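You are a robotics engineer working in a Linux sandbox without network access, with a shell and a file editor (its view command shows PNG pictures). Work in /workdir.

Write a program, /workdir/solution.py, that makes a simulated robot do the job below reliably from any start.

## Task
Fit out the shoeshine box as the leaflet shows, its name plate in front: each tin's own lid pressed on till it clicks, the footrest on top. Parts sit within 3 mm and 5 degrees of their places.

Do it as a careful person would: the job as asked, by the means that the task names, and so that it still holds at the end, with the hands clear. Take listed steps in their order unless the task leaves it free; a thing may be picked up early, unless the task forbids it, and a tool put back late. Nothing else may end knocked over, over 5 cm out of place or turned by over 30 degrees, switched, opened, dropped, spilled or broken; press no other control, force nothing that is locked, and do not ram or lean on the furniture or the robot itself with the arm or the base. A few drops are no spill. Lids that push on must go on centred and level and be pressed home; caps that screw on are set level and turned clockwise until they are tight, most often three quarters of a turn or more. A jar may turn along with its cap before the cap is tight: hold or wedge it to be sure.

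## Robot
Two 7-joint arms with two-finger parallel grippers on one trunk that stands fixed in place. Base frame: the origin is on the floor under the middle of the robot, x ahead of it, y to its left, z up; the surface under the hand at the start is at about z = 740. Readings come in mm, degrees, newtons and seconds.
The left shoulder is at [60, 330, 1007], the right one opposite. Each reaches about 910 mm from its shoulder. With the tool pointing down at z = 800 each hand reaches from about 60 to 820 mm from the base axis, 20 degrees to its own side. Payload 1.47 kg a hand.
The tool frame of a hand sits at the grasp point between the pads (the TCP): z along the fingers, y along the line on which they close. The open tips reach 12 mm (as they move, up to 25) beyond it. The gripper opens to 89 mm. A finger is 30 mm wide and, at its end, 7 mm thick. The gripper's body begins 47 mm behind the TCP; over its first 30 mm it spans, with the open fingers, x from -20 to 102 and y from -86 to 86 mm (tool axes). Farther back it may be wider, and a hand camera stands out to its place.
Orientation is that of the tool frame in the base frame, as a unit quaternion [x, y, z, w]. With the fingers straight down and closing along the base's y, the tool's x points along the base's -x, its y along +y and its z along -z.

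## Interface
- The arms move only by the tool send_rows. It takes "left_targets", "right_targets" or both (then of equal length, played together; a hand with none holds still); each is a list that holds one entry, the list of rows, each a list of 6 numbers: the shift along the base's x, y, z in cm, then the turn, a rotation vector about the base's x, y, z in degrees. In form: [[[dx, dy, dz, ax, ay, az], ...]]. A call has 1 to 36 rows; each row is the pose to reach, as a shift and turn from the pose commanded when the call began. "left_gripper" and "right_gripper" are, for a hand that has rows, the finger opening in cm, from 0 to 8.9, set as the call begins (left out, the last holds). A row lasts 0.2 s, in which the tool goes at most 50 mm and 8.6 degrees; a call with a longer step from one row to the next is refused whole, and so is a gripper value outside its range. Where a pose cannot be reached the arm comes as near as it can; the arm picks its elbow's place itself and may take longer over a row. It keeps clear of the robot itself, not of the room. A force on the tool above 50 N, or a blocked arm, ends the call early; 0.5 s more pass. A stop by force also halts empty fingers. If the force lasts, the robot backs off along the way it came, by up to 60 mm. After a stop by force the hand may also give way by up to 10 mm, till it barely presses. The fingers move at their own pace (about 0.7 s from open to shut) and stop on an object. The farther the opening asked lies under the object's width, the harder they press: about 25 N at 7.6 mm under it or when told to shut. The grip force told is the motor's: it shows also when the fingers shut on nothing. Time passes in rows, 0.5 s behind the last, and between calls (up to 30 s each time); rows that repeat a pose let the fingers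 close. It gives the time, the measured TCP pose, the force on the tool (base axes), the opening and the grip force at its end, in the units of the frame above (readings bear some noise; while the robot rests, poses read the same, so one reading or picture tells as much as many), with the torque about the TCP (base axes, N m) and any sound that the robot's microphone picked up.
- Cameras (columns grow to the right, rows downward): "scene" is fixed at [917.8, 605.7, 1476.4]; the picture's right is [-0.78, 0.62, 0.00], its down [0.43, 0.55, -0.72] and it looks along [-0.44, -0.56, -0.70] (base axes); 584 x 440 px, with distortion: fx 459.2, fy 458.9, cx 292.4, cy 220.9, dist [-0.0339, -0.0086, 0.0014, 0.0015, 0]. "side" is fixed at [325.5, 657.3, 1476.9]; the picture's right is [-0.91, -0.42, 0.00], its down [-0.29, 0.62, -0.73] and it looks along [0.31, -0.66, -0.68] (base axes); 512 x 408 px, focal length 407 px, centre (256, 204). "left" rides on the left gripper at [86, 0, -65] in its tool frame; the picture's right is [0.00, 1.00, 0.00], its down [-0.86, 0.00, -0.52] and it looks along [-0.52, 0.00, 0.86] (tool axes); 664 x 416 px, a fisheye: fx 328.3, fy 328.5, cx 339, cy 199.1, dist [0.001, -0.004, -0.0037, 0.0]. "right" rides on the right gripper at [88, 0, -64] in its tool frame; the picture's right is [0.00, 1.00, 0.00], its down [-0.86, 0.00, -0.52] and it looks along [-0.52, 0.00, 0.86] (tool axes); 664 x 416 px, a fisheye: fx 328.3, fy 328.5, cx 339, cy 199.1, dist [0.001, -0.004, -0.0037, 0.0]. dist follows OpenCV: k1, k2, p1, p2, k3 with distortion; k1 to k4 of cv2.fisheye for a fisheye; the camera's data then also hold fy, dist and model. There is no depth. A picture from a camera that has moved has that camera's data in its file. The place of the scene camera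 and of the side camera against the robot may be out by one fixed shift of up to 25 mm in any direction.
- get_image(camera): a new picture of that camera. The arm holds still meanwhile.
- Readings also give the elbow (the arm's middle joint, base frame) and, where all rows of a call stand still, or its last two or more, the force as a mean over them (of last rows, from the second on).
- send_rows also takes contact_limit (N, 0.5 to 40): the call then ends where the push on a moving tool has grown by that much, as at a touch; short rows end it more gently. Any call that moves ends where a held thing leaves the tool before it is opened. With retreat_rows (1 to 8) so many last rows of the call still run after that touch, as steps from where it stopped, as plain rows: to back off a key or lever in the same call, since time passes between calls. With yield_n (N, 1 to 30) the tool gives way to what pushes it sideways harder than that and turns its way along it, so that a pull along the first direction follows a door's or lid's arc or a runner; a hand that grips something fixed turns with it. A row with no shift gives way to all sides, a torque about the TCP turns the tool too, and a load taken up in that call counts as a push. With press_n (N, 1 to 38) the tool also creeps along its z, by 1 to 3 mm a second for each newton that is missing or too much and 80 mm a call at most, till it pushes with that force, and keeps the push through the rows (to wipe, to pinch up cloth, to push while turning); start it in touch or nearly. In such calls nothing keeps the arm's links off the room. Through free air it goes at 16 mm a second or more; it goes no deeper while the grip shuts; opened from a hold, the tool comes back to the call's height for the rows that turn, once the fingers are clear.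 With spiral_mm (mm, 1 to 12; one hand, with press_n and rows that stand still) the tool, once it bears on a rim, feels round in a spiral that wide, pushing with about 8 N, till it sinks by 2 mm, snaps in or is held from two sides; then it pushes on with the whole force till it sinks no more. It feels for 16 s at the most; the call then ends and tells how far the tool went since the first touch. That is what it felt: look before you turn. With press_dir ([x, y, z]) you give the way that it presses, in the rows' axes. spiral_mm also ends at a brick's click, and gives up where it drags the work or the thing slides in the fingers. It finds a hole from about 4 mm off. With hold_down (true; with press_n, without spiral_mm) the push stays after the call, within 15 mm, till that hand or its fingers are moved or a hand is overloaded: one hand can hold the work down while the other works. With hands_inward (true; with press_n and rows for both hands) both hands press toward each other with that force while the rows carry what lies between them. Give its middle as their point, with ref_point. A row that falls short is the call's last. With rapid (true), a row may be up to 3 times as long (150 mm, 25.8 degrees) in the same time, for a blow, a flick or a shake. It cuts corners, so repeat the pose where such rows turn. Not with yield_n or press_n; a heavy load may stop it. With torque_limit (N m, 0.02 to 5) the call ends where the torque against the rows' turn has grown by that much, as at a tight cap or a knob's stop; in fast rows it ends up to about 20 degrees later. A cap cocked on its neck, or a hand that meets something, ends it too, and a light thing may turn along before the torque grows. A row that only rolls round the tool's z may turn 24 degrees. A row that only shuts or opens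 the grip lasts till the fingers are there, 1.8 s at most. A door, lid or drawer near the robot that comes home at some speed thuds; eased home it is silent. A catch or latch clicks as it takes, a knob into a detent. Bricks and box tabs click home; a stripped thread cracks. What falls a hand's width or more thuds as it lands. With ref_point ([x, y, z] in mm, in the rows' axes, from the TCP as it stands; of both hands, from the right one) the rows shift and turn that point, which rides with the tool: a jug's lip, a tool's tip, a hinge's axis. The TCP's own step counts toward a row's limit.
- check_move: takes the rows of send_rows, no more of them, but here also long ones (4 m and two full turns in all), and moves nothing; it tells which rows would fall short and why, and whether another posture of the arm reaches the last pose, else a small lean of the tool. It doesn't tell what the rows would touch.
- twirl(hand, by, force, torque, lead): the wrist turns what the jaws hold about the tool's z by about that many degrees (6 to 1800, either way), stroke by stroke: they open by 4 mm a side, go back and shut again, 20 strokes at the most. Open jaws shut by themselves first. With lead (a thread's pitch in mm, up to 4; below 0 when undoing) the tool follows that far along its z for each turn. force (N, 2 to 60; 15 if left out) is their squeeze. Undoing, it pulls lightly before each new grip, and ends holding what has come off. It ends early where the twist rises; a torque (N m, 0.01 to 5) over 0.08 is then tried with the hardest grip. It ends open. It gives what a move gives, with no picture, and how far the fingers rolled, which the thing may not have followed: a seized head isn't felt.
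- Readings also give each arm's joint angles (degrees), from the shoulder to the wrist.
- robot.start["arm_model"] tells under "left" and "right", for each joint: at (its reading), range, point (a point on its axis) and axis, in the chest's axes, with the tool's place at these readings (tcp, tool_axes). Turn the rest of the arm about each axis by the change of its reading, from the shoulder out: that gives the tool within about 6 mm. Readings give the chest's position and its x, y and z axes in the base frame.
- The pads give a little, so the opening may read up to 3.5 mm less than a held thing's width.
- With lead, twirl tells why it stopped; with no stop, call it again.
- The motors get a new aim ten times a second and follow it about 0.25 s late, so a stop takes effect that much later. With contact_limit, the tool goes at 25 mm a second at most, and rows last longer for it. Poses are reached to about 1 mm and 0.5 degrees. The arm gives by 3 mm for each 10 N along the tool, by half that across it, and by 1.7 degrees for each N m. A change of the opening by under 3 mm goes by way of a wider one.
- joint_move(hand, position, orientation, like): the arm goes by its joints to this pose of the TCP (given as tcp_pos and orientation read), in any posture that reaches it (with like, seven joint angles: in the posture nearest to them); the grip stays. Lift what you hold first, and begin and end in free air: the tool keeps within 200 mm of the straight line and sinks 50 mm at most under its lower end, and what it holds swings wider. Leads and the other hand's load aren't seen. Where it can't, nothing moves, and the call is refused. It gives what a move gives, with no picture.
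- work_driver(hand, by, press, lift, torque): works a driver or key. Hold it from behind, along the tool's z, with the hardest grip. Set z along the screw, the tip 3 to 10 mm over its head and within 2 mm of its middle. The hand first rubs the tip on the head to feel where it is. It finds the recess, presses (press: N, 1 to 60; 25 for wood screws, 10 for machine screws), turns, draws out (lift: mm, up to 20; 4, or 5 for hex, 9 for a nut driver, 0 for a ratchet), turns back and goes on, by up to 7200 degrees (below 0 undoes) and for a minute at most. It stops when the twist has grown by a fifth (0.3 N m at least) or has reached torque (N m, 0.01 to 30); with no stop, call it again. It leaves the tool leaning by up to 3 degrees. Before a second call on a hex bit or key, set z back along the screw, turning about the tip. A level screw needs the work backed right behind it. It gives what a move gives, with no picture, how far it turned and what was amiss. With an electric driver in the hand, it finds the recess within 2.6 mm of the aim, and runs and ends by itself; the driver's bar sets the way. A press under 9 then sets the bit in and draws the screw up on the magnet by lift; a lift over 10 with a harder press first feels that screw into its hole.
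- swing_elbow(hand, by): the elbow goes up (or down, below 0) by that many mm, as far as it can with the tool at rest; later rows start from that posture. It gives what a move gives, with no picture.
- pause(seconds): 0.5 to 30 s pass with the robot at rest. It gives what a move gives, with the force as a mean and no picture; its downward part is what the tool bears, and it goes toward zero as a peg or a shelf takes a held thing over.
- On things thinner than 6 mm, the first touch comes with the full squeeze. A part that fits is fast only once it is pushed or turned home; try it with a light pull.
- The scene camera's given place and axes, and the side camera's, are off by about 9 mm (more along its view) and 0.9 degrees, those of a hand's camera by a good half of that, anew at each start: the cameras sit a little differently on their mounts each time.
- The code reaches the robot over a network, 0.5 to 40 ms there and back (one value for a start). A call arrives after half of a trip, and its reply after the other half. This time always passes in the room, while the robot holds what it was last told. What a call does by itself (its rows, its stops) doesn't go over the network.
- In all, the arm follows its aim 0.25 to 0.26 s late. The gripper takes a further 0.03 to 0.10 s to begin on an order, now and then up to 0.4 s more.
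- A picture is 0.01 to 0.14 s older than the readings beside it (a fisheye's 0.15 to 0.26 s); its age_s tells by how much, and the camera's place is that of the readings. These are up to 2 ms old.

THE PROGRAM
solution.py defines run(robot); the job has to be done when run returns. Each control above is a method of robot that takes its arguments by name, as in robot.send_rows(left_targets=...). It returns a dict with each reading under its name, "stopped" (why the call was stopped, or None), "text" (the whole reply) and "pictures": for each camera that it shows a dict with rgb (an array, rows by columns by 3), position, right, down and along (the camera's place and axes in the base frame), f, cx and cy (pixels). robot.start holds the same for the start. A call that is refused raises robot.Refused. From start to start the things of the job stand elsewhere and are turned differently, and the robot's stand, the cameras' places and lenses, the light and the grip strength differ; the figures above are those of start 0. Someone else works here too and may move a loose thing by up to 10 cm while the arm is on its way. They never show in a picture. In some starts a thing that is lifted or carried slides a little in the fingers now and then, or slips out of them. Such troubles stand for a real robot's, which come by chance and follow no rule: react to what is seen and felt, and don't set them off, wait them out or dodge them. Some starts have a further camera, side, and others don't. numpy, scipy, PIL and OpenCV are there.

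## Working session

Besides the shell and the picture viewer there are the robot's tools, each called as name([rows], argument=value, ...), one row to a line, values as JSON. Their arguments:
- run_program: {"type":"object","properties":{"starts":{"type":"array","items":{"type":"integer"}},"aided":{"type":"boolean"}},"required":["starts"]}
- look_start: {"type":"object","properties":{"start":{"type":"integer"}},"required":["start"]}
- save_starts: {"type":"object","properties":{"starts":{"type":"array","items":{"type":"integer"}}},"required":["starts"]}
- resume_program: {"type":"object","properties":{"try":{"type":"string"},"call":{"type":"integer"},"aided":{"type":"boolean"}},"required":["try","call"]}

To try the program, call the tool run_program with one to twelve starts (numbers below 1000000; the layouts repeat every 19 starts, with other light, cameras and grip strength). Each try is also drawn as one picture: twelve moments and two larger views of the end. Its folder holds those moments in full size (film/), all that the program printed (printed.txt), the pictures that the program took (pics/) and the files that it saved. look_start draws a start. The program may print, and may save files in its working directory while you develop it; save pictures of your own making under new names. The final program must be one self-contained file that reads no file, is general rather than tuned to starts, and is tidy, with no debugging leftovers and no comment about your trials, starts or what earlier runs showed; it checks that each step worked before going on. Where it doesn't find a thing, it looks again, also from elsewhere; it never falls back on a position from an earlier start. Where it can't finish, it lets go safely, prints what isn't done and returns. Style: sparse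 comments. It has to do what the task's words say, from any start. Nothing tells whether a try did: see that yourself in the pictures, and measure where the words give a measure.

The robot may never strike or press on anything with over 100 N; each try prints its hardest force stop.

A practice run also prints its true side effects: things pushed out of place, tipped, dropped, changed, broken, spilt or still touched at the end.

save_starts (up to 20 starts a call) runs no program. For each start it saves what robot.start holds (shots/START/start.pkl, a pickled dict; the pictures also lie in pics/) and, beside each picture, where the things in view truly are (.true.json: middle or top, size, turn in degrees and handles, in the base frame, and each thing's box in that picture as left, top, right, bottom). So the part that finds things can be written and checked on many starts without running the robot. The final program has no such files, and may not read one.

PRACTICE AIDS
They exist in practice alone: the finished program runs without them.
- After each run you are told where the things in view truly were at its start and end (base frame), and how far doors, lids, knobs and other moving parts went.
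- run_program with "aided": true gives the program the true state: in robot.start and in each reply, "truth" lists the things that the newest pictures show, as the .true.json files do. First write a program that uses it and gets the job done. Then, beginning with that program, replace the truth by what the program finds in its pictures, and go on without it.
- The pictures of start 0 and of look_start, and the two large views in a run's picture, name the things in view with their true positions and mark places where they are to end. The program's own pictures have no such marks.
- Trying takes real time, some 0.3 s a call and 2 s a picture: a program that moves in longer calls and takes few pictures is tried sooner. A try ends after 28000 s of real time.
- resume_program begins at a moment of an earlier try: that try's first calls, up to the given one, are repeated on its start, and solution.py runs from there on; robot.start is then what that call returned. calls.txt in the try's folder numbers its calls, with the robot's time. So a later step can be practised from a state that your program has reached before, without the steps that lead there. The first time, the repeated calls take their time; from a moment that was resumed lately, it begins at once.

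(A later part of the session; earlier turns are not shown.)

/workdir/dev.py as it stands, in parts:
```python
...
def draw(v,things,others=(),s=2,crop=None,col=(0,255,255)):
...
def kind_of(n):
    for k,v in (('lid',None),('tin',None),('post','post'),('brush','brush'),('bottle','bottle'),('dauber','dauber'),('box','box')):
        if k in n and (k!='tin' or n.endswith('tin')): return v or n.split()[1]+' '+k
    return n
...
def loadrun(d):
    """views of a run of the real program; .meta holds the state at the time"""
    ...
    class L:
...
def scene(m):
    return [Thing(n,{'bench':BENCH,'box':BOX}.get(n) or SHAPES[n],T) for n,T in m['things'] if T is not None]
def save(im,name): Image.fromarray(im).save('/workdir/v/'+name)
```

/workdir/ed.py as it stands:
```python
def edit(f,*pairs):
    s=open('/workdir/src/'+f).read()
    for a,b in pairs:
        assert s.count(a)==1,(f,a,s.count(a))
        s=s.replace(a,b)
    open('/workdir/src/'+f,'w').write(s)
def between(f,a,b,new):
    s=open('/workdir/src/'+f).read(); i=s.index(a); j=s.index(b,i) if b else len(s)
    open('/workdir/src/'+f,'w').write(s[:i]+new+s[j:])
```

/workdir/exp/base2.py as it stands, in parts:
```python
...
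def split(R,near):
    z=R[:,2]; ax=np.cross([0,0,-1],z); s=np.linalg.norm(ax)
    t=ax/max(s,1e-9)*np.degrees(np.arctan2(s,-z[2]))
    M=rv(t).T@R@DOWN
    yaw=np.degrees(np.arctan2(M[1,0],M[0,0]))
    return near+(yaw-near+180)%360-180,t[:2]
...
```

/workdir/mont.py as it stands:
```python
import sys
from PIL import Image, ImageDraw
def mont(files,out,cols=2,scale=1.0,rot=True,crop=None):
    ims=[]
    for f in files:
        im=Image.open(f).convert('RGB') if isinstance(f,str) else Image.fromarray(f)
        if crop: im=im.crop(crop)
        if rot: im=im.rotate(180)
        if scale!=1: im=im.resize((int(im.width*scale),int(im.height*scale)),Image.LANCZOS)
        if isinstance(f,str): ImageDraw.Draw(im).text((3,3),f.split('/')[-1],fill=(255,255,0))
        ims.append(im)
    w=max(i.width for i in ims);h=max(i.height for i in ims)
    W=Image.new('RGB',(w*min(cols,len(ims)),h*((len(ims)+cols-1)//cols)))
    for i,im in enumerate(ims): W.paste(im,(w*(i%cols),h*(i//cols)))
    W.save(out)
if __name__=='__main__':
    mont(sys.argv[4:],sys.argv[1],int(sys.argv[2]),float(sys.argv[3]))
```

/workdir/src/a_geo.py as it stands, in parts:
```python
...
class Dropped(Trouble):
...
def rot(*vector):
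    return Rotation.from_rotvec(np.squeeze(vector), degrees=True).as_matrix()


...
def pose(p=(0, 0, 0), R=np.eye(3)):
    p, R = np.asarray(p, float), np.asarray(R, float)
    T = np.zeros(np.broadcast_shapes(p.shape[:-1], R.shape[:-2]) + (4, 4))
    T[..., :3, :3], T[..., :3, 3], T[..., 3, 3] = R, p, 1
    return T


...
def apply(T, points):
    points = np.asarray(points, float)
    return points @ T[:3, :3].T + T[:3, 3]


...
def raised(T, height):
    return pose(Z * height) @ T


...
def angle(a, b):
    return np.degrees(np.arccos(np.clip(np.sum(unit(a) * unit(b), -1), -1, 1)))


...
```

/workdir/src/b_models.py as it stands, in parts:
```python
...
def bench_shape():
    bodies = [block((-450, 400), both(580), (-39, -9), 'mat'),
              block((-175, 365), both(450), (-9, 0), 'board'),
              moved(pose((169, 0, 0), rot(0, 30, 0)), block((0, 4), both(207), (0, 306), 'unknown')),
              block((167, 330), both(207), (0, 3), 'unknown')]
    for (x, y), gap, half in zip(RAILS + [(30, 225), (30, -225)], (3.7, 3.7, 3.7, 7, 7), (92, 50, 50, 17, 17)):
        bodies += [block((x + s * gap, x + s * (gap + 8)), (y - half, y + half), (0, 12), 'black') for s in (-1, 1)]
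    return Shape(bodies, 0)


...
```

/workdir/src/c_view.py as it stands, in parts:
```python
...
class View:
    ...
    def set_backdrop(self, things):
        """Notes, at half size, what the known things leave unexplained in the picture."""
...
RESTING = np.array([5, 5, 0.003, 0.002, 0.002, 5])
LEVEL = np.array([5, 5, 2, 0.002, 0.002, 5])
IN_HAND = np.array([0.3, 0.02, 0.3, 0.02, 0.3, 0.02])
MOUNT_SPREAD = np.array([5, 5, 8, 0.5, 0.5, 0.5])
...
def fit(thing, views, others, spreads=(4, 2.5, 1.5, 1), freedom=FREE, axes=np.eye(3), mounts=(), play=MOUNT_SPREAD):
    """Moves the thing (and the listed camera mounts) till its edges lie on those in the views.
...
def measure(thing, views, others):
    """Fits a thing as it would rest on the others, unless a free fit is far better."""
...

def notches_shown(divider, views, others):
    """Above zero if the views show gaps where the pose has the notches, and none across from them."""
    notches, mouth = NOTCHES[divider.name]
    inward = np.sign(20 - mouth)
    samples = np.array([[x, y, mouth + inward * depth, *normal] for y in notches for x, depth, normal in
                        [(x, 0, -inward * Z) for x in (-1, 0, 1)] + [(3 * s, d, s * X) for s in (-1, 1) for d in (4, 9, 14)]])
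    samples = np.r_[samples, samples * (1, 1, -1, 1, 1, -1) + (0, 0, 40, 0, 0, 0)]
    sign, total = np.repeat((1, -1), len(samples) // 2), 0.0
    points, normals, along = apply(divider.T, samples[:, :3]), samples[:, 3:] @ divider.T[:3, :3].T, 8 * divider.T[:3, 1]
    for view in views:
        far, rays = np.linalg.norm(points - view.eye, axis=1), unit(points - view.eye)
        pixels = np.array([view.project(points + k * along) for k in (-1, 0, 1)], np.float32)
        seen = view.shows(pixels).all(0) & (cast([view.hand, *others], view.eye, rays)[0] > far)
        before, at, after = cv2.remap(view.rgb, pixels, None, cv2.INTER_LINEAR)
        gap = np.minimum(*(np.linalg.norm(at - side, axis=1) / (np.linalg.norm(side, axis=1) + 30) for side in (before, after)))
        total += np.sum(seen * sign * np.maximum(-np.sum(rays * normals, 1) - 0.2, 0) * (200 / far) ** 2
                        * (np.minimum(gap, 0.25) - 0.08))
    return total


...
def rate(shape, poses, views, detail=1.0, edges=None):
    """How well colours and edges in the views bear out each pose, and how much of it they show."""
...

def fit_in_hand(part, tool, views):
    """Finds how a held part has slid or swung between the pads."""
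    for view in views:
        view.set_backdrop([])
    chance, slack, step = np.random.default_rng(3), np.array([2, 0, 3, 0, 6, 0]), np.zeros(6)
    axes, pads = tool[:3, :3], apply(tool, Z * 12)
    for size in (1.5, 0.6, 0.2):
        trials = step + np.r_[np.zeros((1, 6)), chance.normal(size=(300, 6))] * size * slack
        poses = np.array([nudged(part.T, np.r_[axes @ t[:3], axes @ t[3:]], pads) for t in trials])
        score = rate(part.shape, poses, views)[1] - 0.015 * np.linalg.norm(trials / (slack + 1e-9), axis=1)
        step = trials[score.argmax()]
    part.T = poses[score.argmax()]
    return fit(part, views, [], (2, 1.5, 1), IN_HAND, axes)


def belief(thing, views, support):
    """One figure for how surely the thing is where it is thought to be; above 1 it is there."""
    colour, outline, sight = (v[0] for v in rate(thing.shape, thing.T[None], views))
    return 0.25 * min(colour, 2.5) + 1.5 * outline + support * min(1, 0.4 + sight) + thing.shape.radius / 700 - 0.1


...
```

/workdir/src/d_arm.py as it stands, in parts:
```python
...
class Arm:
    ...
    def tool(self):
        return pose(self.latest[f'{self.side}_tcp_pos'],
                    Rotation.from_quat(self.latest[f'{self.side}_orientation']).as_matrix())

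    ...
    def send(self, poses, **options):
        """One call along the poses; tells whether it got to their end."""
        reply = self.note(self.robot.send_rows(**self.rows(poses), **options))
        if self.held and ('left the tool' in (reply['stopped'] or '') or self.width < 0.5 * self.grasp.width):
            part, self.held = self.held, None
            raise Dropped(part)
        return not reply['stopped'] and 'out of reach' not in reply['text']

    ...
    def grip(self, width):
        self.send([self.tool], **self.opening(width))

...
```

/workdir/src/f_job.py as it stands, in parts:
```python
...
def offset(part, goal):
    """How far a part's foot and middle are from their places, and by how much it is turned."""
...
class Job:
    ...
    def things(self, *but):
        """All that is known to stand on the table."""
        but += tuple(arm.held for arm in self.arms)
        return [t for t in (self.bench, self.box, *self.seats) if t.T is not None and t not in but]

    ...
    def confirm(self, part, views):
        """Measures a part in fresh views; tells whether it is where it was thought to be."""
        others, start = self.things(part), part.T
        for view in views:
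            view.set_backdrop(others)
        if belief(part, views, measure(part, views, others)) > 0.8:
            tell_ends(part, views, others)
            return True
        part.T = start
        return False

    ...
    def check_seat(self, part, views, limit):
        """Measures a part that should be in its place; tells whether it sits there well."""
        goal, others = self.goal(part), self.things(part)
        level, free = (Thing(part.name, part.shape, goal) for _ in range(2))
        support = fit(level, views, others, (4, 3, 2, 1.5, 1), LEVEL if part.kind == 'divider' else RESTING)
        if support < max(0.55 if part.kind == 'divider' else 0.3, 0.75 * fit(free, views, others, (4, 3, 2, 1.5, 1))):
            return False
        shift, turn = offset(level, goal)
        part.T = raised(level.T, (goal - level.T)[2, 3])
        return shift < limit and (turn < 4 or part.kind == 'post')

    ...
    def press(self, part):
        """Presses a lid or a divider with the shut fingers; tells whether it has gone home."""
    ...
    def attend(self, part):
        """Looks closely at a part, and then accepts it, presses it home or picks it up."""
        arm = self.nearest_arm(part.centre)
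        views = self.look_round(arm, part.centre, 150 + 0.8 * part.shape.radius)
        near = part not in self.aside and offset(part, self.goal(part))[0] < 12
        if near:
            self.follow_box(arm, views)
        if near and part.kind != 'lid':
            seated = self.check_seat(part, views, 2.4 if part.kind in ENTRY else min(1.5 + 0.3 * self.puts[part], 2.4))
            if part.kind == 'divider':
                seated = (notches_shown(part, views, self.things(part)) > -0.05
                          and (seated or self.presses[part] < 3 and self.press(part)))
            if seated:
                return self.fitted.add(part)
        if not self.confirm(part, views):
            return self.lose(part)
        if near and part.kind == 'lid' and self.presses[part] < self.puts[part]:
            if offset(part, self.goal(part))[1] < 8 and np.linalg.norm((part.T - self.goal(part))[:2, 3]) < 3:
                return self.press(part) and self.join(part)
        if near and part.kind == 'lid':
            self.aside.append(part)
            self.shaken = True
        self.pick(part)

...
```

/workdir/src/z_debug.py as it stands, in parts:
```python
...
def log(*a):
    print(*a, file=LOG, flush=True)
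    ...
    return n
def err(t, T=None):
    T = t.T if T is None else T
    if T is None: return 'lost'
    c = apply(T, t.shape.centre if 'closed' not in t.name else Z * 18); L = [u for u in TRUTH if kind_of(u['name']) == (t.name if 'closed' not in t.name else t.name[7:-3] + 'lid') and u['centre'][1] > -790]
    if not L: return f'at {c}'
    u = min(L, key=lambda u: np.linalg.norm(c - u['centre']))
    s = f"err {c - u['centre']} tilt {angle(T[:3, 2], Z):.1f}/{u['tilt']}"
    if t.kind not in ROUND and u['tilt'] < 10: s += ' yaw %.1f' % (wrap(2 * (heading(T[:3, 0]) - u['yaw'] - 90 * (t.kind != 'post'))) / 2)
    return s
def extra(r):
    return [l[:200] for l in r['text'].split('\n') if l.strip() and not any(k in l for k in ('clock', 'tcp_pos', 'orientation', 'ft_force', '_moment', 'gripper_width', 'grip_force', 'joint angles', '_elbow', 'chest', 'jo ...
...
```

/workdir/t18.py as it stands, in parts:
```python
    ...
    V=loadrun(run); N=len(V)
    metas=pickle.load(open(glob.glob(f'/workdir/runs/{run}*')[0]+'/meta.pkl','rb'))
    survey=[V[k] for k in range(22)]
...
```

```bash
cd /workdir && cat > /tmp/e1.py <<'EOF'
from ed import *
edit('b_models.py',("(92, 50, 50, 17, 17)","(90, 50, 50, 20, 20)"))
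edit('c_view.py',("LEVEL = np.array([5, 5, 2, 0.002, 0.002, 5])\n",""))
between('c_view.py','def fit_in_hand','def belief','''def jiggled(thing, views, slack, axes, about, sizes=(1.5, 0.6, 0.2)):
    """The pose near a thing's own whose outline the views bear out best, by trial and selection."""
    chance, step = np.random.default_rng(3), np.zeros(6)
    for size in sizes:
        trials = step + np.r_[np.zeros((1, 6)), chance.normal(size=(300, 6))] * size * slack
        R = rot(trials[:, 3:] @ axes.T)
        poses = pose(about + trials[:, :3] @ axes.T - R @ about, R) @ thing.T
        score = rate(thing.shape, poses, views)[1] - 0.015 * np.linalg.norm(trials / (slack + 1e-9), axis=1)
        step = trials[score.argmax()]
    return poses[score.argmax()]


def fit_in_hand(part, tool, views):
    """Finds how a held part has slid or swung between the pads."""
    for view in views:
        view.set_backdrop([])
    part.T = jiggled(part, views, np.array([2, 0, 3, 0, 6, 0]), tool[:3, :3], apply(tool, Z * 12))
    return fit(part, views, [], (2, 1.5, 1), IN_HAND, tool[:3, :3])


''')
EOF
PYTHONPATH=. python3 /tmp/e1.py; grep -n "post" runs/018_start39/log.txt | sed -n 1,80p | cut -c1-220
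```

```text
14:  found post 1.61 [675. 159. 755.] err [ 0.6 -0.3 -0. ] tilt 90.0/90
15:  found post 1.37 [ 680. -341.  792.] err [ 0.6 -0.5 -0.9] tilt 69.4/70
114:== post ASIDE pic 78 call 364 t 932
162:== post pic 104 call 490 t 1134
167: TROUBLE the post slipped out of the fingers call 505 pic 106
168: LOST post last fit 0.70 pic 106 call 505
169:  found post 2.06 [ 365. -193.  746.] err [ 0.7  0.3 -0. ] tilt 90.0/90
183:== post pic 114 call 522 t 1204
188: TROUBLE the post slipped out of the fingers call 537 pic 116
189: LOST post last fit 0.71 pic 116 call 537
190:  found post 2.06 [ 363. -189.  746.] err [ 0.4 -0.4 -0. ] tilt 90.0/90
204:== post pic 124 call 554 t 1275
211:== post pic 128 call 581 t 1318
213: seat post True support 0.51 0.50 off [1.1 1.7] err [ 0.5 -0.3  0. ] tilt 0.0/0 yaw 1.7
214:== post pic 130 call 586 t 1328
219: TROUBLE the post slipped out of the fingers call 603 pic 132
220: LOST post last fit 0.58 pic 132 call 603
221:  found post 1.51 [644. 115. 755.] err [-0.2  0.4 -7. ] tilt 90.0/90
229: seat post True support 0.58 0.61 off [0.7 0.7] err [0.4 0.1 0. ] tilt 0.0/0 yaw 0.7
235:== post pic 140 call 622 t 1399
240: TROUBLE the post slipped out of the fingers call 639 pic 142
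241: LOST post last fit 0.37 pic 142 call 639
242:  found post 1.55 [628.  24. 761.] err [ 0.6  0.2 -1.3] tilt 90.0/90
250: seat post True support 0.55 0.61 off [0.2 0.9] err [1.  0.1 0. ] tilt 0.0/0 yaw 0.9
268:== post pic 156 call 690 t 1546
```

```bash
cd /workdir && sed -n 214,290p runs/018_start39/log.txt | cut -c1-220; cat > t24.py <<'EOF'
exec(open('/workdir/dev.py').read())
V=loadrun('018_start39')
ims=[]
for at,ks in ((140,(140,141)),(156,(156,157)),(104,(104,105)),(130,(130,131))):
    S=scene(V[at].meta); views=[V[k] for k in ks]
    tr=[u for u in V[ks[-1]].meta['truth'] if kind_of(u['name'])=='post']
    p=min([t for t in S if t.name=='post'],key=lambda t:angle(t.centre-views[0].eye,views[0].T[:3,2]))
    u=min(tr,key=lambda u:np.linalg.norm(p.centre-u['centre']))
    O=[t for t in S if t is not p]
    for v in views: v.set_backdrop(O)
    T0=p.T; s=measure(p,views,O); print(at,'measure %.2f'%s,p.centre-u['centre'],'belief %.2f'%belief(p,views,s),p.T[2,:3])
    t=time.time()
    ext=np.ptp(p.shape.corners,axis=0); lever=np.array([np.hypot(ext[1],ext[2]),np.hypot(ext[0],ext[2]),np.hypot(ext[0],ext[1])])/2
    for T in (T0,p.T):
        p.T=T
        p.T=jiggled(p,views,np.r_[3,3,3,np.degrees(5/lever)],p.T[:3,:3],p.centre,(1.5,1,0.6,0.3))
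        s=fit(p,views,O,(2,1.5,1)); print('  jiggled %.2f'%s,p.centre-u['centre'],p.T[2,:3],time.time()-t)
    ims.append(np.concatenate([draw(v,[p],S,2,(p.centre,220)) for v in views],0))
save(np.concatenate(ims,1),'a.png')
EOF
OMP_NUM_THREADS=1 python3 t24.py
```

```text
== post pic 130 call 586 t 1328
 confirm True belief 1.69 support 0.55 err [ 0.5 -0.4 -0. ] tilt 90.0/90
 plan left cost 2.5 w 40 gap 7.0 at [ 0.  23.7 74. ] tilt 30>60 az 90 wrist [ 87.  58. 118.] [152.  60. -45.] goal
  gripped 39.9 hover support 0.58 call 600
   ! 603 left [651.7  97.4 825.7] J [-11.  44.  27.  91.  30.  49. -38.] ['stopped in row 13 (left hand): the held thing left the tool; the commanded pose is now the measured one']
 TROUBLE the post slipped out of the fingers call 603 pic 132
 LOST post last fit 0.58 pic 132 call 603
  found post 1.51 [644. 115. 755.] err [-0.2  0.4 -7. ] tilt 90.0/90
== review pic 136 call 610
  box 4 views 0.65 moved [-0.3 -0.2] err [-0.  -0.1  0. ] tilt 0.0/0 yaw 0.0
 seat dauber True support 0.57 0.59 off [0.7 0. ] err [ 0.6 -0.   0.7] tilt 0.0/0
 seat closed black tin True support 0.52 0.56 off [1.1 0. ] err [ 0.3 -0.2 -0. ] tilt 0.0/0
 seat bottle True support 0.68 0.68 off [1.1 0. ] err [0.  0.4 0. ] tilt 0.0/0
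 seat closed oxblood tin True support 0.56 0.56 off [0.4 0. ] err [-0.   0.4  0. ] tilt 0.0/0
 seat short divider True support 0.72 0.73 off [0.1 0.3] err [-0.  0.  0.] tilt 0.0/0 yaw -0.2
 seat post True support 0.58 0.61 off [0.7 0.7] err [0.4 0.1 0. ] tilt 0.0/0 yaw 0.7
 seat brush True support 0.66 0.73 off [0.3 0.1] err [-0.3  0.8 -0.5] tilt 0.0/0 yaw -0.1
 seat short divider True support 0.74 0.75 off [0.8 0. ] err [0.5 0.2 0. ] tilt 0.0/0 yaw 0.1
 seat long divider True support 0.67 0.66 off [1.  0.1] err [0.4 1.7 0. ] tilt 0.0/0 yaw 0.1
 seat closed tan tin True support 0.58 0.58 off [0.6 0. ] err [-0.3  0.3  0. ] tilt 0.0/0
 reviewed; struck []
== post pic 140 call 622 t 1399
 confirm True belief 1.29 support 0.33 err [ 14.6 -13.1  -7. ] tilt 90.0/90
 plan left cost 4.0 w 40 gap 3.0 at [ 0.  22.5 73.7] tilt 15>75 az -90 wrist [25. 78. 19.] [148.  73. 140.] goal
  gripped 41.7 hover support 0.37 call 636
   ! 639 left [622.2  18.1 892.1] J [ -31.   53.   58.  100.   32.   40. -100.] ['stopped in row 15 (left hand): the held thing left the tool; the commanded pose is now the measured one']
 TROUBLE the post slipped out of the fingers call 639 pic 142
 LOST post last fit 0.37 pic 142 call 639
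  found post 1.55 [628.  24. 761.] err [ 0.6  0.2 -1.3] tilt 90.0/90
== review pic 146 call 646
  box 4 views 0.66 moved [-0.1  0. ] err [-0.1 -0.1  0. ] tilt 0.0/0 yaw -0.0
 seat dauber True support 0.56 0.57 off [0.8 0. ] err [0.7 0.2 0.7] tilt 0.0/0
 seat closed black tin True support 0.54 0.60 off [0.9 0. ] err [ 0.4  0.1 -0. ] tilt 0.0/0
 seat bottle True support 0.68 0.68 off [1. 0.] err [-0.   0.4  0. ] tilt 0.0/0
 seat short divider True support 0.73 0.73 off [0.2 0.2] err [-0.   0.1  0. ] tilt 0.0/0 yaw -0.2
 seat short divider True support 0.72 0.73 off [1.  0.1] err [0.4 0.1 0. ] tilt 0.0/0 yaw 0.0
 seat post True support 0.55 0.61 off [0.2 0.9] err [1.  0.1 0. ] tilt 0.0/0 yaw 0.9
 seat brush True support 0.63 0.71 off [0.3 0.3] err [-0.4  0.6 -0.5] tilt 0.0/0 yaw -0.3
 seat closed oxblood tin True support 0.57 0.56 off [0.6 0. ] err [-0.1  0.3  0. ] tilt 0.0/0
 seat long divider False support 0.64 0.64 off [0.9 0.2] err [0.4 1.6 0. ] tilt 0.0/0 yaw 0.2
 seat closed tan tin True support 0.56 0.57 off [0.7 0. ] err [-0.4  0.2  0. ] tilt 0.0/0
 reviewed; struck ['long divider']
== long divider pic 150 call 659 t 1482
  box 2 views 0.66 moved [ 0.1 -0.1] err [-0.1 -0.2  0. ] tilt 0.0/0 yaw -0.0
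 seat long divider True support 0.66 0.70 off [0.5 0.2] err [-0.6  0.8  0. ] tilt 0.0/0 yaw 0.2
 confirm True belief 1.50 support 0.66 err [-0.3 -0.1  0. ] tilt 0.0/0 yaw 0.2
 plan right cost 0.4 w 6 gap 7.0 at [ 0.  73.  51.3] tilt 12>12 az 90 wrist [137.  45. -83.] [137.  45. -83.] goal
  gripped 6.0 hover support 0.71 call 671
  hold prior err [-0.3 -0.2 -0.4] tilt 0.3/0 yaw 0.0 pic 153
  box 1 views 0.57 moved [-0.1 -0.5] err [-0.1 -0.7  0. ] tilt 0.0/0 yaw 0.0
  inserted True [ 0.1 -0.9  0. ] calls 3 from call 680
== long divider pic 154 call 685 t 1538
  box 2 views 0.66 moved [0.1 0.1] err [ 0.1 -0.1  0. ] tilt 0.0/0 yaw -0.0
 seat long divider True support 0.66 0.67 off [0.6 0. ] err [-0.3  0.4  0. ] tilt 0.0/0 yaw -0.1
== post pic 156 call 690 t 1546
 confirm True belief 1.49 support 0.42 err [ 0.6  0.9 -1.3] tilt 90.0/90
 NO PLAN
end t 1561 cpu 328 calls 698 pics 158
140 measure 0.33 [ 0.78 -0.11 -7.  ] belief 1.30 [0. 1. 0.]
  jiggled 0.49 [-1.43 -0.96 -4.52] [ 0.14  0.99 -0.  ] 0.3307032585144043
  jiggled 0.51 [-0.96 -0.86 -3.3 ] [ 0.1   1.   -0.01] 0.6453218460083008
156 measure 0.42 [ 0.6   0.88 -1.28] belief 1.49 [-0.3   0.95  0.  ]
  jiggled 0.59 [0.28 0.26 0.2 ] [-0.41  0.91  0.  ] 0.2655916213989258
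  jiggled 0.59 [0.27 0.25 0.15] [-0.41  0.91  0.  ] 0.5116424560546875
104 measure 0.66 [ 0.23 -0.18 -0.  ] belief 2.04 [-0.  1.  0.]
  jiggled 0.67 [ 0.07 -0.22 -0.54] [-0.  1.  0.] 0.35019922256469727
  jiggled 0.67 [ 0.09 -0.21 -0.51] [-0.    1.    0.01] 0.5881693363189697
130 measure 0.55 [ 0.47 -0.42 -0.  ] belief 1.69 [-0.  1. -0.]
  jiggled 0.57 [ 0.37 -0.36 -0.8 ] [-0.  1. -0.] 0.2211287021636963
  jiggled 0.57 [ 0.39 -0.38 -0.68] [-0.  1. -0.] 0.4534142017364502
```

View /workdir/v/a.png

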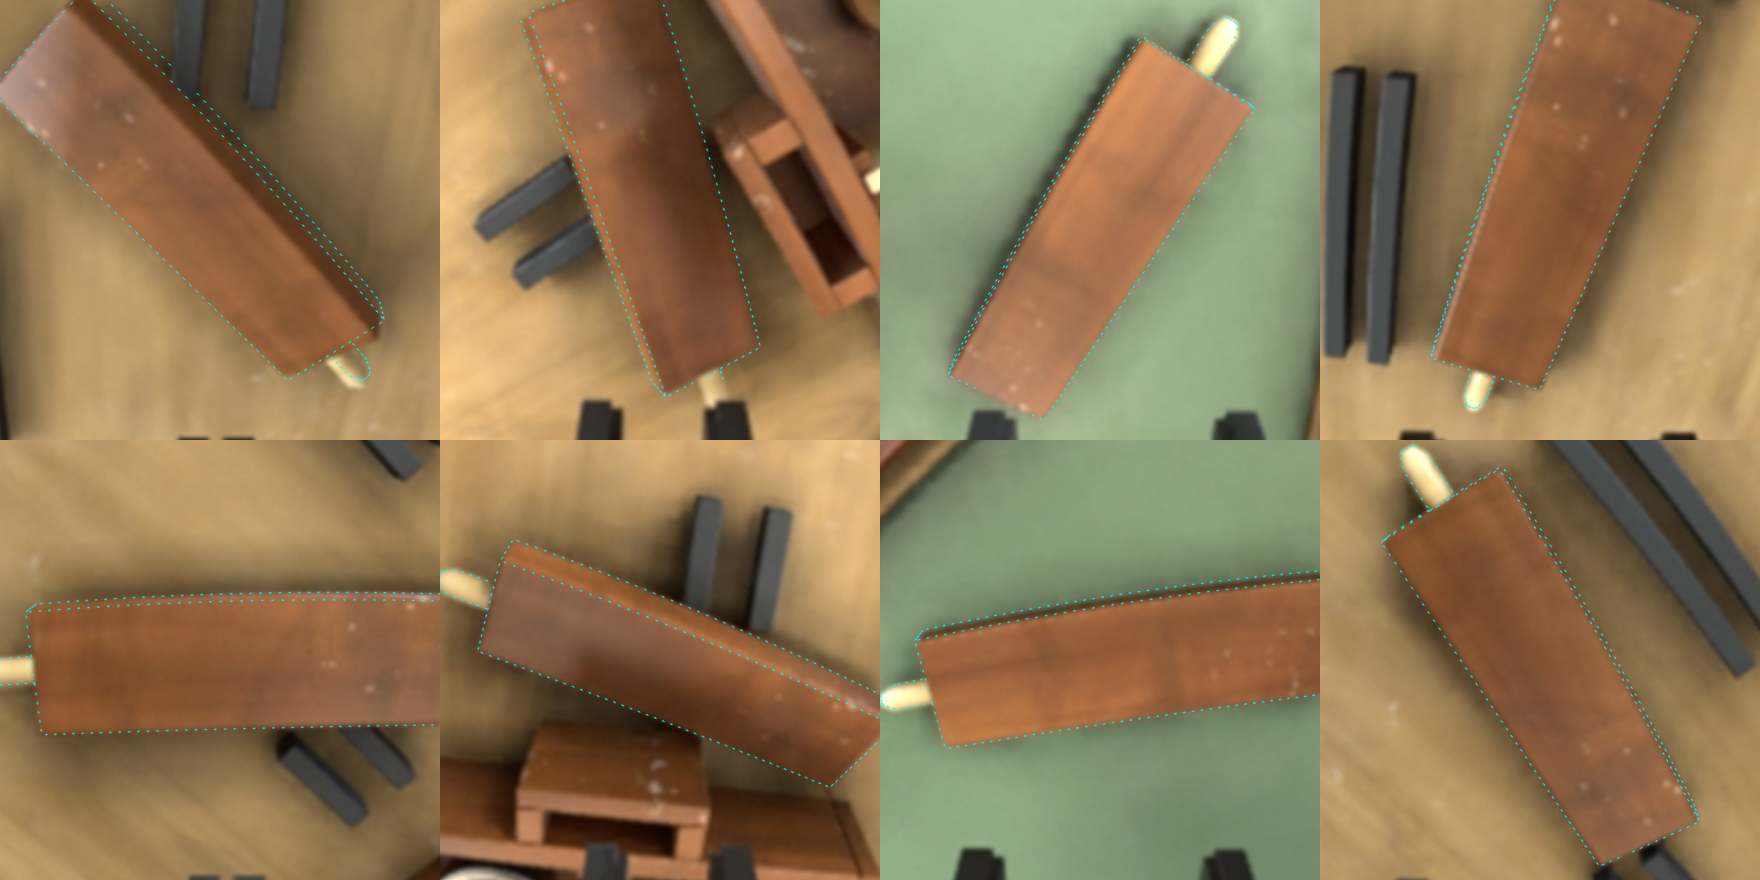

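```bash
cd /workdir && cat > t24.py <<'EOF'
exec(open('/workdir/dev.py').read())
V=loadrun('018_start39')
def jig(thing, views, slack, axes, about, seed, keep, sizes):
    chance, steps = np.random.default_rng(seed), np.zeros((1,6))
    for size in sizes:
        trials = np.r_[steps, steps[chance.integers(len(steps), size=400)] + chance.normal(size=(400, 6)) * size * slack]
        R = rot(trials[:, 3:] @ axes.T)
        poses = pose(about + trials[:, :3] @ axes.T - R @ about, R) @ thing.T
        c,o,_=rate(thing.shape, poses, views,0.5)
        score = o + 0.1*c - 0.005 * np.linalg.norm(trials / (slack + 1e-9), axis=1)
        steps = trials[np.argsort(-score)[:keep]]
    return poses[score.argmax()],score.max()
ims=[]
for at,ks in ((140,(140,141)),(156,(156,157))):
    S=scene(V[at].meta); views=[V[k] for k in ks]
    tr=[u for u in V[ks[-1]].meta['truth'] if kind_of(u['name'])=='post']
    p=min([t for t in S if t.name=='post'],key=lambda t:angle(t.centre-views[0].eye,views[0].T[:3,2]))
    u=min(tr,key=lambda u:np.linalg.norm(p.centre-u['centre']))
    O=[t for t in S if t is not p]
    for v in views: v.set_backdrop(O)
    T0=p.T; s=measure(p,views,O); print(at,'measure %.2f'%s,p.centre-u['centre'],'belief %.2f'%belief(p,views,s),p.T[2,:3])
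    T=p.T
    ext=np.ptp(p.shape.corners,axis=0); lever=np.array([np.hypot(ext[1],ext[2]),np.hypot(ext[0],ext[2]),np.hypot(ext[0],ext[1])])/2
    for keep,sizes in ((1,(1.5,1,.6,.3)),(12,(1,.7,.5,.4,.3,.2)),(20,(1,.7,.5,.4,.3,.3,.2,.1))):
      for seed in range(4):
        p.T=T; t=time.time()
        p.T,sc=jig(p,views,np.r_[3,3,3,np.degrees(5/lever)],p.T[:3,:3],p.centre,seed,keep,sizes)
        s=fit(p,views,O,(2,1.5,1)); print(keep,'  jiggled %.2f %.2f'%(sc,s),p.centre-u['centre'],p.T[2,:3],'%.1f'%(time.time()-t))
    ims.append(np.concatenate([draw(v,[p],S,2,(p.centre,220)) for v in views],0))
save(np.concatenate(ims,1),'a.png')
EOF
OMP_NUM_THREADS=1 python3 t24.py
```

```text
140 measure 0.33 [ 0.78 -0.11 -7.  ] belief 1.30 [0. 1. 0.]
1   jiggled 0.61 0.63 [ 0.37 -0.57 -0.38] [ 0.38  0.93 -0.01] 0.3
1   jiggled 0.60 0.63 [ 0.35 -0.57 -0.39] [ 0.38  0.93 -0.01] 0.2
1   jiggled 0.61 0.63 [ 0.37 -0.6  -0.38] [ 0.38  0.93 -0.01] 0.2
1   jiggled 0.55 0.46 [-0.54 -0.05 -1.69] [ 0.31  0.95 -0.  ] 0.2
12   jiggled 0.62 0.63 [ 0.38 -0.6  -0.39] [ 0.38  0.93 -0.01] 0.2
12   jiggled 0.62 0.63 [ 0.37 -0.59 -0.4 ] [ 0.38  0.93 -0.01] 0.2
12   jiggled 0.61 0.63 [ 0.36 -0.57 -0.38] [ 0.38  0.93 -0.01] 0.2
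12   jiggled 0.62 0.62 [ 0.35 -0.57 -0.4 ] [ 0.38  0.93 -0.01] 0.2
20   jiggled 0.63 0.63 [ 0.35 -0.58 -0.4 ] [ 0.38  0.93 -0.01] 0.3
20   jiggled 0.64 0.63 [ 0.36 -0.58 -0.39] [ 0.38  0.93 -0.01] 0.3
20   jiggled 0.63 0.62 [ 0.36 -0.58 -0.38] [ 0.38  0.93 -0.01] 0.3
20   jiggled 0.63 0.63 [ 0.36 -0.59 -0.4 ] [ 0.38  0.93 -0.01] 0.3
156 measure 0.42 [ 0.6   0.88 -1.28] belief 1.49 [-0.3   0.95  0.  ]
1   jiggled 0.58 0.60 [0.28 0.26 0.2 ] [-0.41  0.91  0.  ] 0.2
1   jiggled 0.57 0.50 [ 0.44  0.38 -1.03] [-0.36  0.93  0.  ] 0.2
1   jiggled 0.56 0.49 [ 0.52  0.53 -0.85] [-0.35  0.94  0.  ] 0.2
1   jiggled 0.57 0.59 [0.28 0.25 0.16] [-0.41  0.91  0.  ] 0.2
12   jiggled 0.58 0.59 [0.27 0.26 0.21] [-0.41  0.91  0.  ] 0.3
12   jiggled 0.57 0.59 [0.28 0.26 0.21] [-0.41  0.91  0.  ] 0.3
12   jiggled 0.58 0.59 [0.28 0.25 0.15] [-0.41  0.91  0.  ] 0.4
12   jiggled 0.58 0.59 [0.28 0.25 0.15] [-0.41  0.91  0.  ] 0.3
20   jiggled 0.59 0.59 [0.29 0.26 0.19] [-0.41  0.91  0.  ] 0.4
20   jiggled 0.58 0.60 [0.28 0.27 0.21] [-0.41  0.91  0.  ] 0.3
20   jiggled 0.59 0.59 [0.28 0.26 0.2 ] [-0.41  0.91  0.  ] 0.3
20   jiggled 0.58 0.59 [0.29 0.26 0.2 ] [-0.41  0.91  0.  ] 0.3
```

```bash
cd /workdir && cat > /tmp/e1.py <<'EOF'
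from ed import *
between('c_view.py','def jiggled','def belief','''def jiggled(thing, views, slack, axes, about):
    """The pose near a thing's own that the views bear out best, by trial and selection."""
    chance, steps = np.random.default_rng(3), np.zeros((1, 6))
    for size in (1, 0.7, 0.5, 0.4, 0.3, 0.2):
        steps = np.r_[steps, chance.choice(steps, 400) + chance.normal(size=(400, 6)) * size]
        shift, R = (steps * slack)[:, :3] @ axes.T, rot((steps * slack)[:, 3:] @ axes.T)
        poses = pose(about + shift - R @ about, R) @ thing.T
        colour, outline, _ = rate(thing.shape, poses, views, 0.6)
        best = np.argsort(0.01 * np.linalg.norm(steps, axis=1) - outline - 0.1 * colour)[:15]
        steps = steps[best]
    return poses[best[0]]


def measure_closely(thing, views, others):
    """Measures a thing, and tries whether it rather leans on something."""
    support, T = measure(thing, views, others), thing.T
    size = np.ptp(thing.shape.corners, axis=0)
    slack = np.r_[3, 3, 3, np.degrees(10 / np.sqrt(size @ size - size ** 2))]
    thing.T = jiggled(thing, views, slack, T[:3, :3], thing.centre)
    support, thing.T = max((support, T), (0.8 * fit(thing, views, others, (2, 1.5, 1)), thing.T), key=lambda r: r[0])
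    return support


def fit_in_hand(part, tool, views):
    """Finds how a held part has slid or swung between the pads."""
    for view in views:
        view.set_backdrop([])
    part.T = jiggled(part, views, np.array([2, 0, 3, 0, 6, 0]), tool[:3, :3], apply(tool, Z * 12))
    return fit(part, views, [], (2, 1.5, 1), IN_HAND, tool[:3, :3])


''')
EOF
PYTHONPATH=. python3 /tmp/e1.py; cat > t25.py <<'EOF'
exec(open('/workdir/dev.py').read())
import re
src=open('/workdir/src/z_debug.py').read(); exec(src[src.index('def err('):src.index('def extra')])
for run in sys.argv[1:]:
  for d in sorted(glob.glob(f'/workdir/runs/{run}*')):
    V=loadrun(d); L=open(d+'/log.txt').read().split('\n== ')
    for blk in L[1:]:
        m=re.match(r'([a-z ]+?)( ASIDE)? pic (\d+)',blk)
        if m[1]=='review' or ' confirm' not in blk: continue
        k=int(m[3]); views=[V[k],V[k+1]]; S=scene(views[1].meta); TRUTH=views[1].meta['truth']
        p=min([t for t in S if t.name==m[1]],key=lambda t:angle(t.centre-views[0].eye,views[0].T[:3,2]))
        O=[t for t in S if t is not p]
        for v in views: v.set_backdrop(O)
        T0=p.T; s=measure(p,views,O); T1=p.T; p.T=T0; s2=measure_closely(p,views,O)
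        if s2!=s or s<0.35: print(d[-11:],k,p.name,'%.2f %.2f'%(s,s2),err(p,T1),'|',err(p),flush=True)
        V.cache.clear()
EOF
(OMP_NUM_THREADS=1 python3 t25.py 016 018 > o1.txt 2>&1 &  OMP_NUM_THREADS=1 python3 t25.py 017 > o2.txt 2>&1; wait); cat o1.txt o2.txt
```

```text
Still running in the background as job /tmp/bash_jobs.1000/6b589b537d98 (pid 5457).
```

```bash
cd /workdir && grep -E "left the tool|slipped|gripped|^== [a-z]* *[a-z]* pic" runs/018_start42/log.txt | cut -c1-170 | grep -B2 -A1 "left the tool"; for d in runs/011*; do echo $d; grep -E -i "left the tool|slip|drop" $d/printed.txt | cut -c1-200 | head -5; done; cat o1.txt o2.txt
```

```text
  gripped 5.9 hover support 0.81 call 67
 TROUBLE the long divider slipped out of the fingers call 68 pic 24
   ! 69 right [ 755.7 -137.4  847.7] J [ -4.  66.  41.  46. -26.  72. -69.] ['stopped in row 2 (right hand): the held thing left the tool; the commanded pose is now the m
== review pic 28 call 76
--
== footrest pic 128 call 566 t 1291
  gripped 41.8 hover support 0.79 call 580
   ! 583 right [521.7 -66.8 929.7] J [  8.  14.  24. 107.  -7.  60. -55.] ['stopped in row 9 (right hand): the held thing left the tool; the commanded pose is now the mea
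 TROUBLE the footrest slipped out of the fingers call 583 pic 130
--
== footrest pic 138 call 600 t 1363
  gripped 42.0 hover support 0.80 call 611
   ! 614 right [469.9 -66.4 884.2] J [ 22.   9.  11. 121.  -2.  50. -58.] ['stopped in row 7 (right hand): the held thing left the tool; the commanded pose is now the mea
 TROUBLE the footrest slipped out of the fingers call 614 pic 140
runs/011_start38
runs/011_start39
ok short divider; ok short divider; SLIP small black polish tin [[-3, 0, 0, -1, 0], [-3, 0, 0, -1, 0], [-2, 0, -1, -1, 0]] 47.6 47.6 t 77.1 pic 11 {'name': 'small black polish tin', 'centre': [505.0, 
SLIP small tan polish tin [[-3, 0, -1, -1, 0], [-4, 0, 0, -1, 0], [-3, 1, -1, -1, 0]] 48.1 48.1 t 99.2 pic 15 {'name': 'small tan polish tin', 'centre': [504.0, 134.0, 784.0], 'size': [48.0, 48.0, 20.
SLIP small oxblood polish tin [[-3, 0, 0, -2, 0], [-3, 0, 0, -2, 0], [-3, 0, 0, -2, 0]] 47.5 47.5 t 119.8 pic 19 {'name': 'small oxblood polish tin', 'centre': [503.0, 53.0, 783.0], 'size': [48.0, 48.
ok black lid; SLIP small tan polish lid [[1, 0, 2, 0, 1], [2, 0, 2, -12, 0], [2, 0, 2, -12, 0]] 52.4 51.2 t 164.2 pic 27 {'name': 'small tan polish lid', 'centre': [500.0, -391.0, 776.0], 'size': [52.
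ok oxblood lid; ok buffing brush; SLIP shoe white bottle [[4, 0, -1, 0, 1], [4, 1, -2, 0, 1], [4, 1, -2, 0, 1]] 26.3 26.3 t 232.0 pic 39 {'name': 'shoe white bottle', 'centre': [305.0, -33.0, 812.0], 
runs/011_start40
SLIP small oxblood polish tin [[3, 0, 0, 0, 0], [3, 0, 1, 0, 0], [2, 0, 1, 0, 0]] 47.4 47.4 t 116.6 pic 17 {'name': 'small oxblood polish tin', 'centre': [482.0, 52.0, 784.0], 'size': [48.0, 48.0, 20.
SLIP small black polish lid [[3, 0, -1, 0, 0], [2, 0, -2, 0, 0], [3, 0, -1, 0, 0]] 52.6 52.6 t 140.4 pic 21 {'name': 'small black polish lid', 'centre': [499.0, -470.0, 780.0], 'size': [52.0, 51.0, 10
SLIP small tan polish lid [[3, 0, -1, 0, 1], [3, 0, -1, 0, 1], [3, 0, -1, 0, 1]] 52.0 52.0 t 159.3 pic 25 {'name': 'small tan polish lid', 'centre': [500.0, -386.0, 779.0], 'size': [52.0, 51.0, 10.0],
runs/011_start41
runs/011_start42
SLIP short divider [[0, 0, 0, 0, 0], [-1, 0, 0, 0, 0], [0, 0, 6, 0, 0]] 6.1 6.1 t 25.6 pic 3 {'name': 'short divider', 'centre': [732.0, 268.0, 788.0], 'size': [165.0, 6.0, 40.0], 'yaw': -90.0, 'tilt'
SLIP short divider [[0, 0, 1, 0, 0], [0, 0, 3, 0, 0], [0, 0, 3, 0, 0]] 6.2 6.2 t 51.6 pic 7 {'name': 'short divider', 'centre': [731.0, -401.0, 791.0], 'size': [165.0, 6.0, 40.0], 'yaw': -90.0, 'tilt'
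ok black tin; ok tan tin; ok oxblood tin; ok black lid; ok tan lid; SLIP small oxblood polish lid [[0, 0, -1, 0, 1], [1, 0, -1, -7, 1], [1, 0, -1, -7, 1]] 52.5 51.5 t 186.2 pic 31 {'name': 'small oxbl
   ! right go [ 646. -412.  862.] 0.0 ['heard: thud', 'stopped in row 13 (right hand): the held thing left the tool; the commanded pose is now the measured one']
SLIP small buffing brush [[0, 0, -1, 0, 0], [0, 1, -1, 0, 0], [61, -42, 62, 0, 0]] 33.9 0.0 t 209.1 pic 35 {'name': 'small buffing brush', 'centre': [612.0, -346.0, 770.0], 'size': [66.0, 34.0, 42.0],
runs/011_start43
016_start57 34 short divider 0.65 0.66 err [-0.78  0.11 -0.01] tilt 0.0/0 yaw -0.1 | err [-1.33  0.3  -5.17] tilt 1.7/0 yaw -0.3
016_start60 104 post 0.51 0.51 err [ 0.44  0.54 -0.35] tilt 87.4/87 | err [-0.47  0.79  0.25] tilt 86.4/87
016_start65 49 tan tin 0.03 0.03 err [-63.13 -41.51   0.14] tilt 0.0/0 | err [-61.69 -44.09   4.44] tilt 75.5/0
018_start39 22 long divider 0.58 0.58 err [ 0.58  0.87 -0.  ] tilt 0.0/0 yaw 0.1 | err [1.36 0.59 0.38] tilt 2.7/0 yaw 0.2
018_start39 140 post 0.33 0.50 err [ 0.78 -0.11 -7.  ] tilt 90.0/90 | err [ 0.36 -0.58 -0.38] tilt 90.4/90
018_start39 156 post 0.42 0.48 err [ 0.6   0.88 -1.28] tilt 90.0/90 | err [0.28 0.26 0.19] tilt 89.8/90
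017_start68 38 short divider 0.57 0.65 err [ 2.16 -0.26  2.94] tilt 0.5/0 yaw 0.1 | err [ 2.17 -0.26  2.96] tilt 0.5/0 yaw 0.1
```

```bash
cd /workdir && cat > /tmp/e1.py <<'EOF'
from ed import *
between('c_view.py','def measure_closely','def notches_shown' if False else 'def fit_in_hand','''def measure_closely(thing, views, others):
    """Measures a thing; if it fits poorly, tries whether it leans on something."""
    results = [(measure(thing, views, others), thing.T)]
    if results[0][0] < 0.48:
        size = np.ptp(thing.shape.corners, axis=0)
        slack = np.r_[3, 3, 3, np.degrees(10 / np.sqrt(size @ size - size ** 2))]
        thing.T = jiggled(thing, views, slack, thing.T[:3, :3], thing.centre)
        results.append((0.8 * fit(thing, views, others, (2, 1.5, 1)), thing.T))
    support, thing.T = max(results, key=lambda result: result[0])
    return support


''')
edit('f_job.py',("if belief(part, views, measure(part, views, others)) > 0.8:","if belief(part, views, measure_closely(part, views, others)) > 0.8:"),
("""        support = fit(level, views, others, (4, 3, 2, 1.5, 1), LEVEL if part.kind == 'divider' else RESTING)
""","""        support = fit(level, views, others, (4, 3, 2, 1.5, 1), RESTING)
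"""),
("""        shift, turn = offset(level, goal)
        part.T = raised(level.T, (goal - level.T)[2, 3])
""","""        shift, turn = offset(level, goal)
        part.T = level.T
"""),
("""                seated = (notches_shown(part, views, self.things(part)) > -0.05
                          and (seated or self.presses[part] < 3 and self.press(part)))
""","""                seated = ((self.fitted or notches_shown(part, views, self.things(part)) > -0.05)
                          and (seated or self.presses[part] < 3 and self.press(part)))
"""))
edit('d_arm.py',("""            part, self.held = self.held, None
            raise Dropped(part)""","""            part, self.held = self.held, None
            self.grip(self.width + 10)
            raise Dropped(part)"""))
EOF
PYTHONPATH=. python3 /tmp/e1.py; cat o1.txt o2.txt; cat /tmp/bash_jobs.1000/6b589b537d98/rc; grep -n "seat .*divider" runs/01[678]*/log.txt | grep False | cut -c1-200
```

```text
016_start57 34 short divider 0.65 0.66 err [-0.78  0.11 -0.01] tilt 0.0/0 yaw -0.1 | err [-1.33  0.3  -5.17] tilt 1.7/0 yaw -0.3
016_start60 104 post 0.51 0.51 err [ 0.44  0.54 -0.35] tilt 87.4/87 | err [-0.47  0.79  0.25] tilt 86.4/87
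016_start65 49 tan tin 0.03 0.03 err [-63.13 -41.51   0.14] tilt 0.0/0 | err [-61.69 -44.09   4.44] tilt 75.5/0
018_start39 22 long divider 0.58 0.58 err [ 0.58  0.87 -0.  ] tilt 0.0/0 yaw 0.1 | err [1.36 0.59 0.38] tilt 2.7/0 yaw 0.2
018_start39 140 post 0.33 0.50 err [ 0.78 -0.11 -7.  ] tilt 90.0/90 | err [ 0.36 -0.58 -0.38] tilt 90.4/90
018_start39 156 post 0.42 0.48 err [ 0.6   0.88 -1.28] tilt 90.0/90 | err [0.28 0.26 0.19] tilt 89.8/90
017_start68 38 short divider 0.57 0.65 err [ 2.16 -0.26  2.94] tilt 0.5/0 yaw 0.1 | err [ 2.17 -0.26  2.96] tilt 0.5/0 yaw 0.1
runs/017_start61/log.txt:27: seat long divider False support 0.52 0.72 off [0.7 0.2] err [ 0.3 -0.1 -0.3] tilt 0.2/0 yaw -0.1
runs/017_start61/log.txt:50: seat short divider False support 0.56 0.80 off [0.2 0.2] err [-0.2  0.9  0. ] tilt 0.2/0 yaw 0.2
runs/017_start68/log.txt:37: seat short divider False support 0.57 0.91 off [0.5 0.1] err [ 0.  -0.3 -0.1] tilt 0.1/0 yaw -0.0
runs/017_start68/log.txt:50: seat short divider False support 0.40 0.81 off [0.4 0.3] err [ 1.  -0.5  0. ] tilt 0.3/0 yaw 0.3
runs/018_start39/log.txt:253: seat long divider False support 0.64 0.64 off [0.9 0.2] err [0.4 1.6 0. ] tilt 0.0/0 yaw 0.2
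runs/018_start42/log.txt:59: seat short divider False support 0.77 0.77 off [1.6 0.2] err [ 2.3 -0.2  0. ] tilt 0.0/0 yaw -0.2cat: /tmp/bash_jobs.1000/6b589b537d98/rc: No such file or directory
```

```bash
cd /workdir && sleep 100; ps aux | grep t25 | head; cat o2.txt; cat /tmp/bash_jobs.1000/6b589b537d98/rc
```

```text
agent     5548  0.0  0.0   4320  2680 ?        S    00:19   0:00 grep t25
017_start68 38 short divider 0.57 0.65 err [ 2.16 -0.26  2.94] tilt 0.5/0 yaw 0.1 | err [ 2.17 -0.26  2.96] tilt 0.5/0 yaw 0.1
017_start68 108 bottle 0.50 0.53 err [ 0.54  0.1  -0.11] tilt 90.0/90 | err [0.51 0.36 2.23] tilt 90.0/90
017_start68 126 post 0.53 0.60 err [-0.28  0.34 -1.27] tilt 94.2/94 | err [-0.27  0.21 -1.38] tilt 93.8/94
0
```

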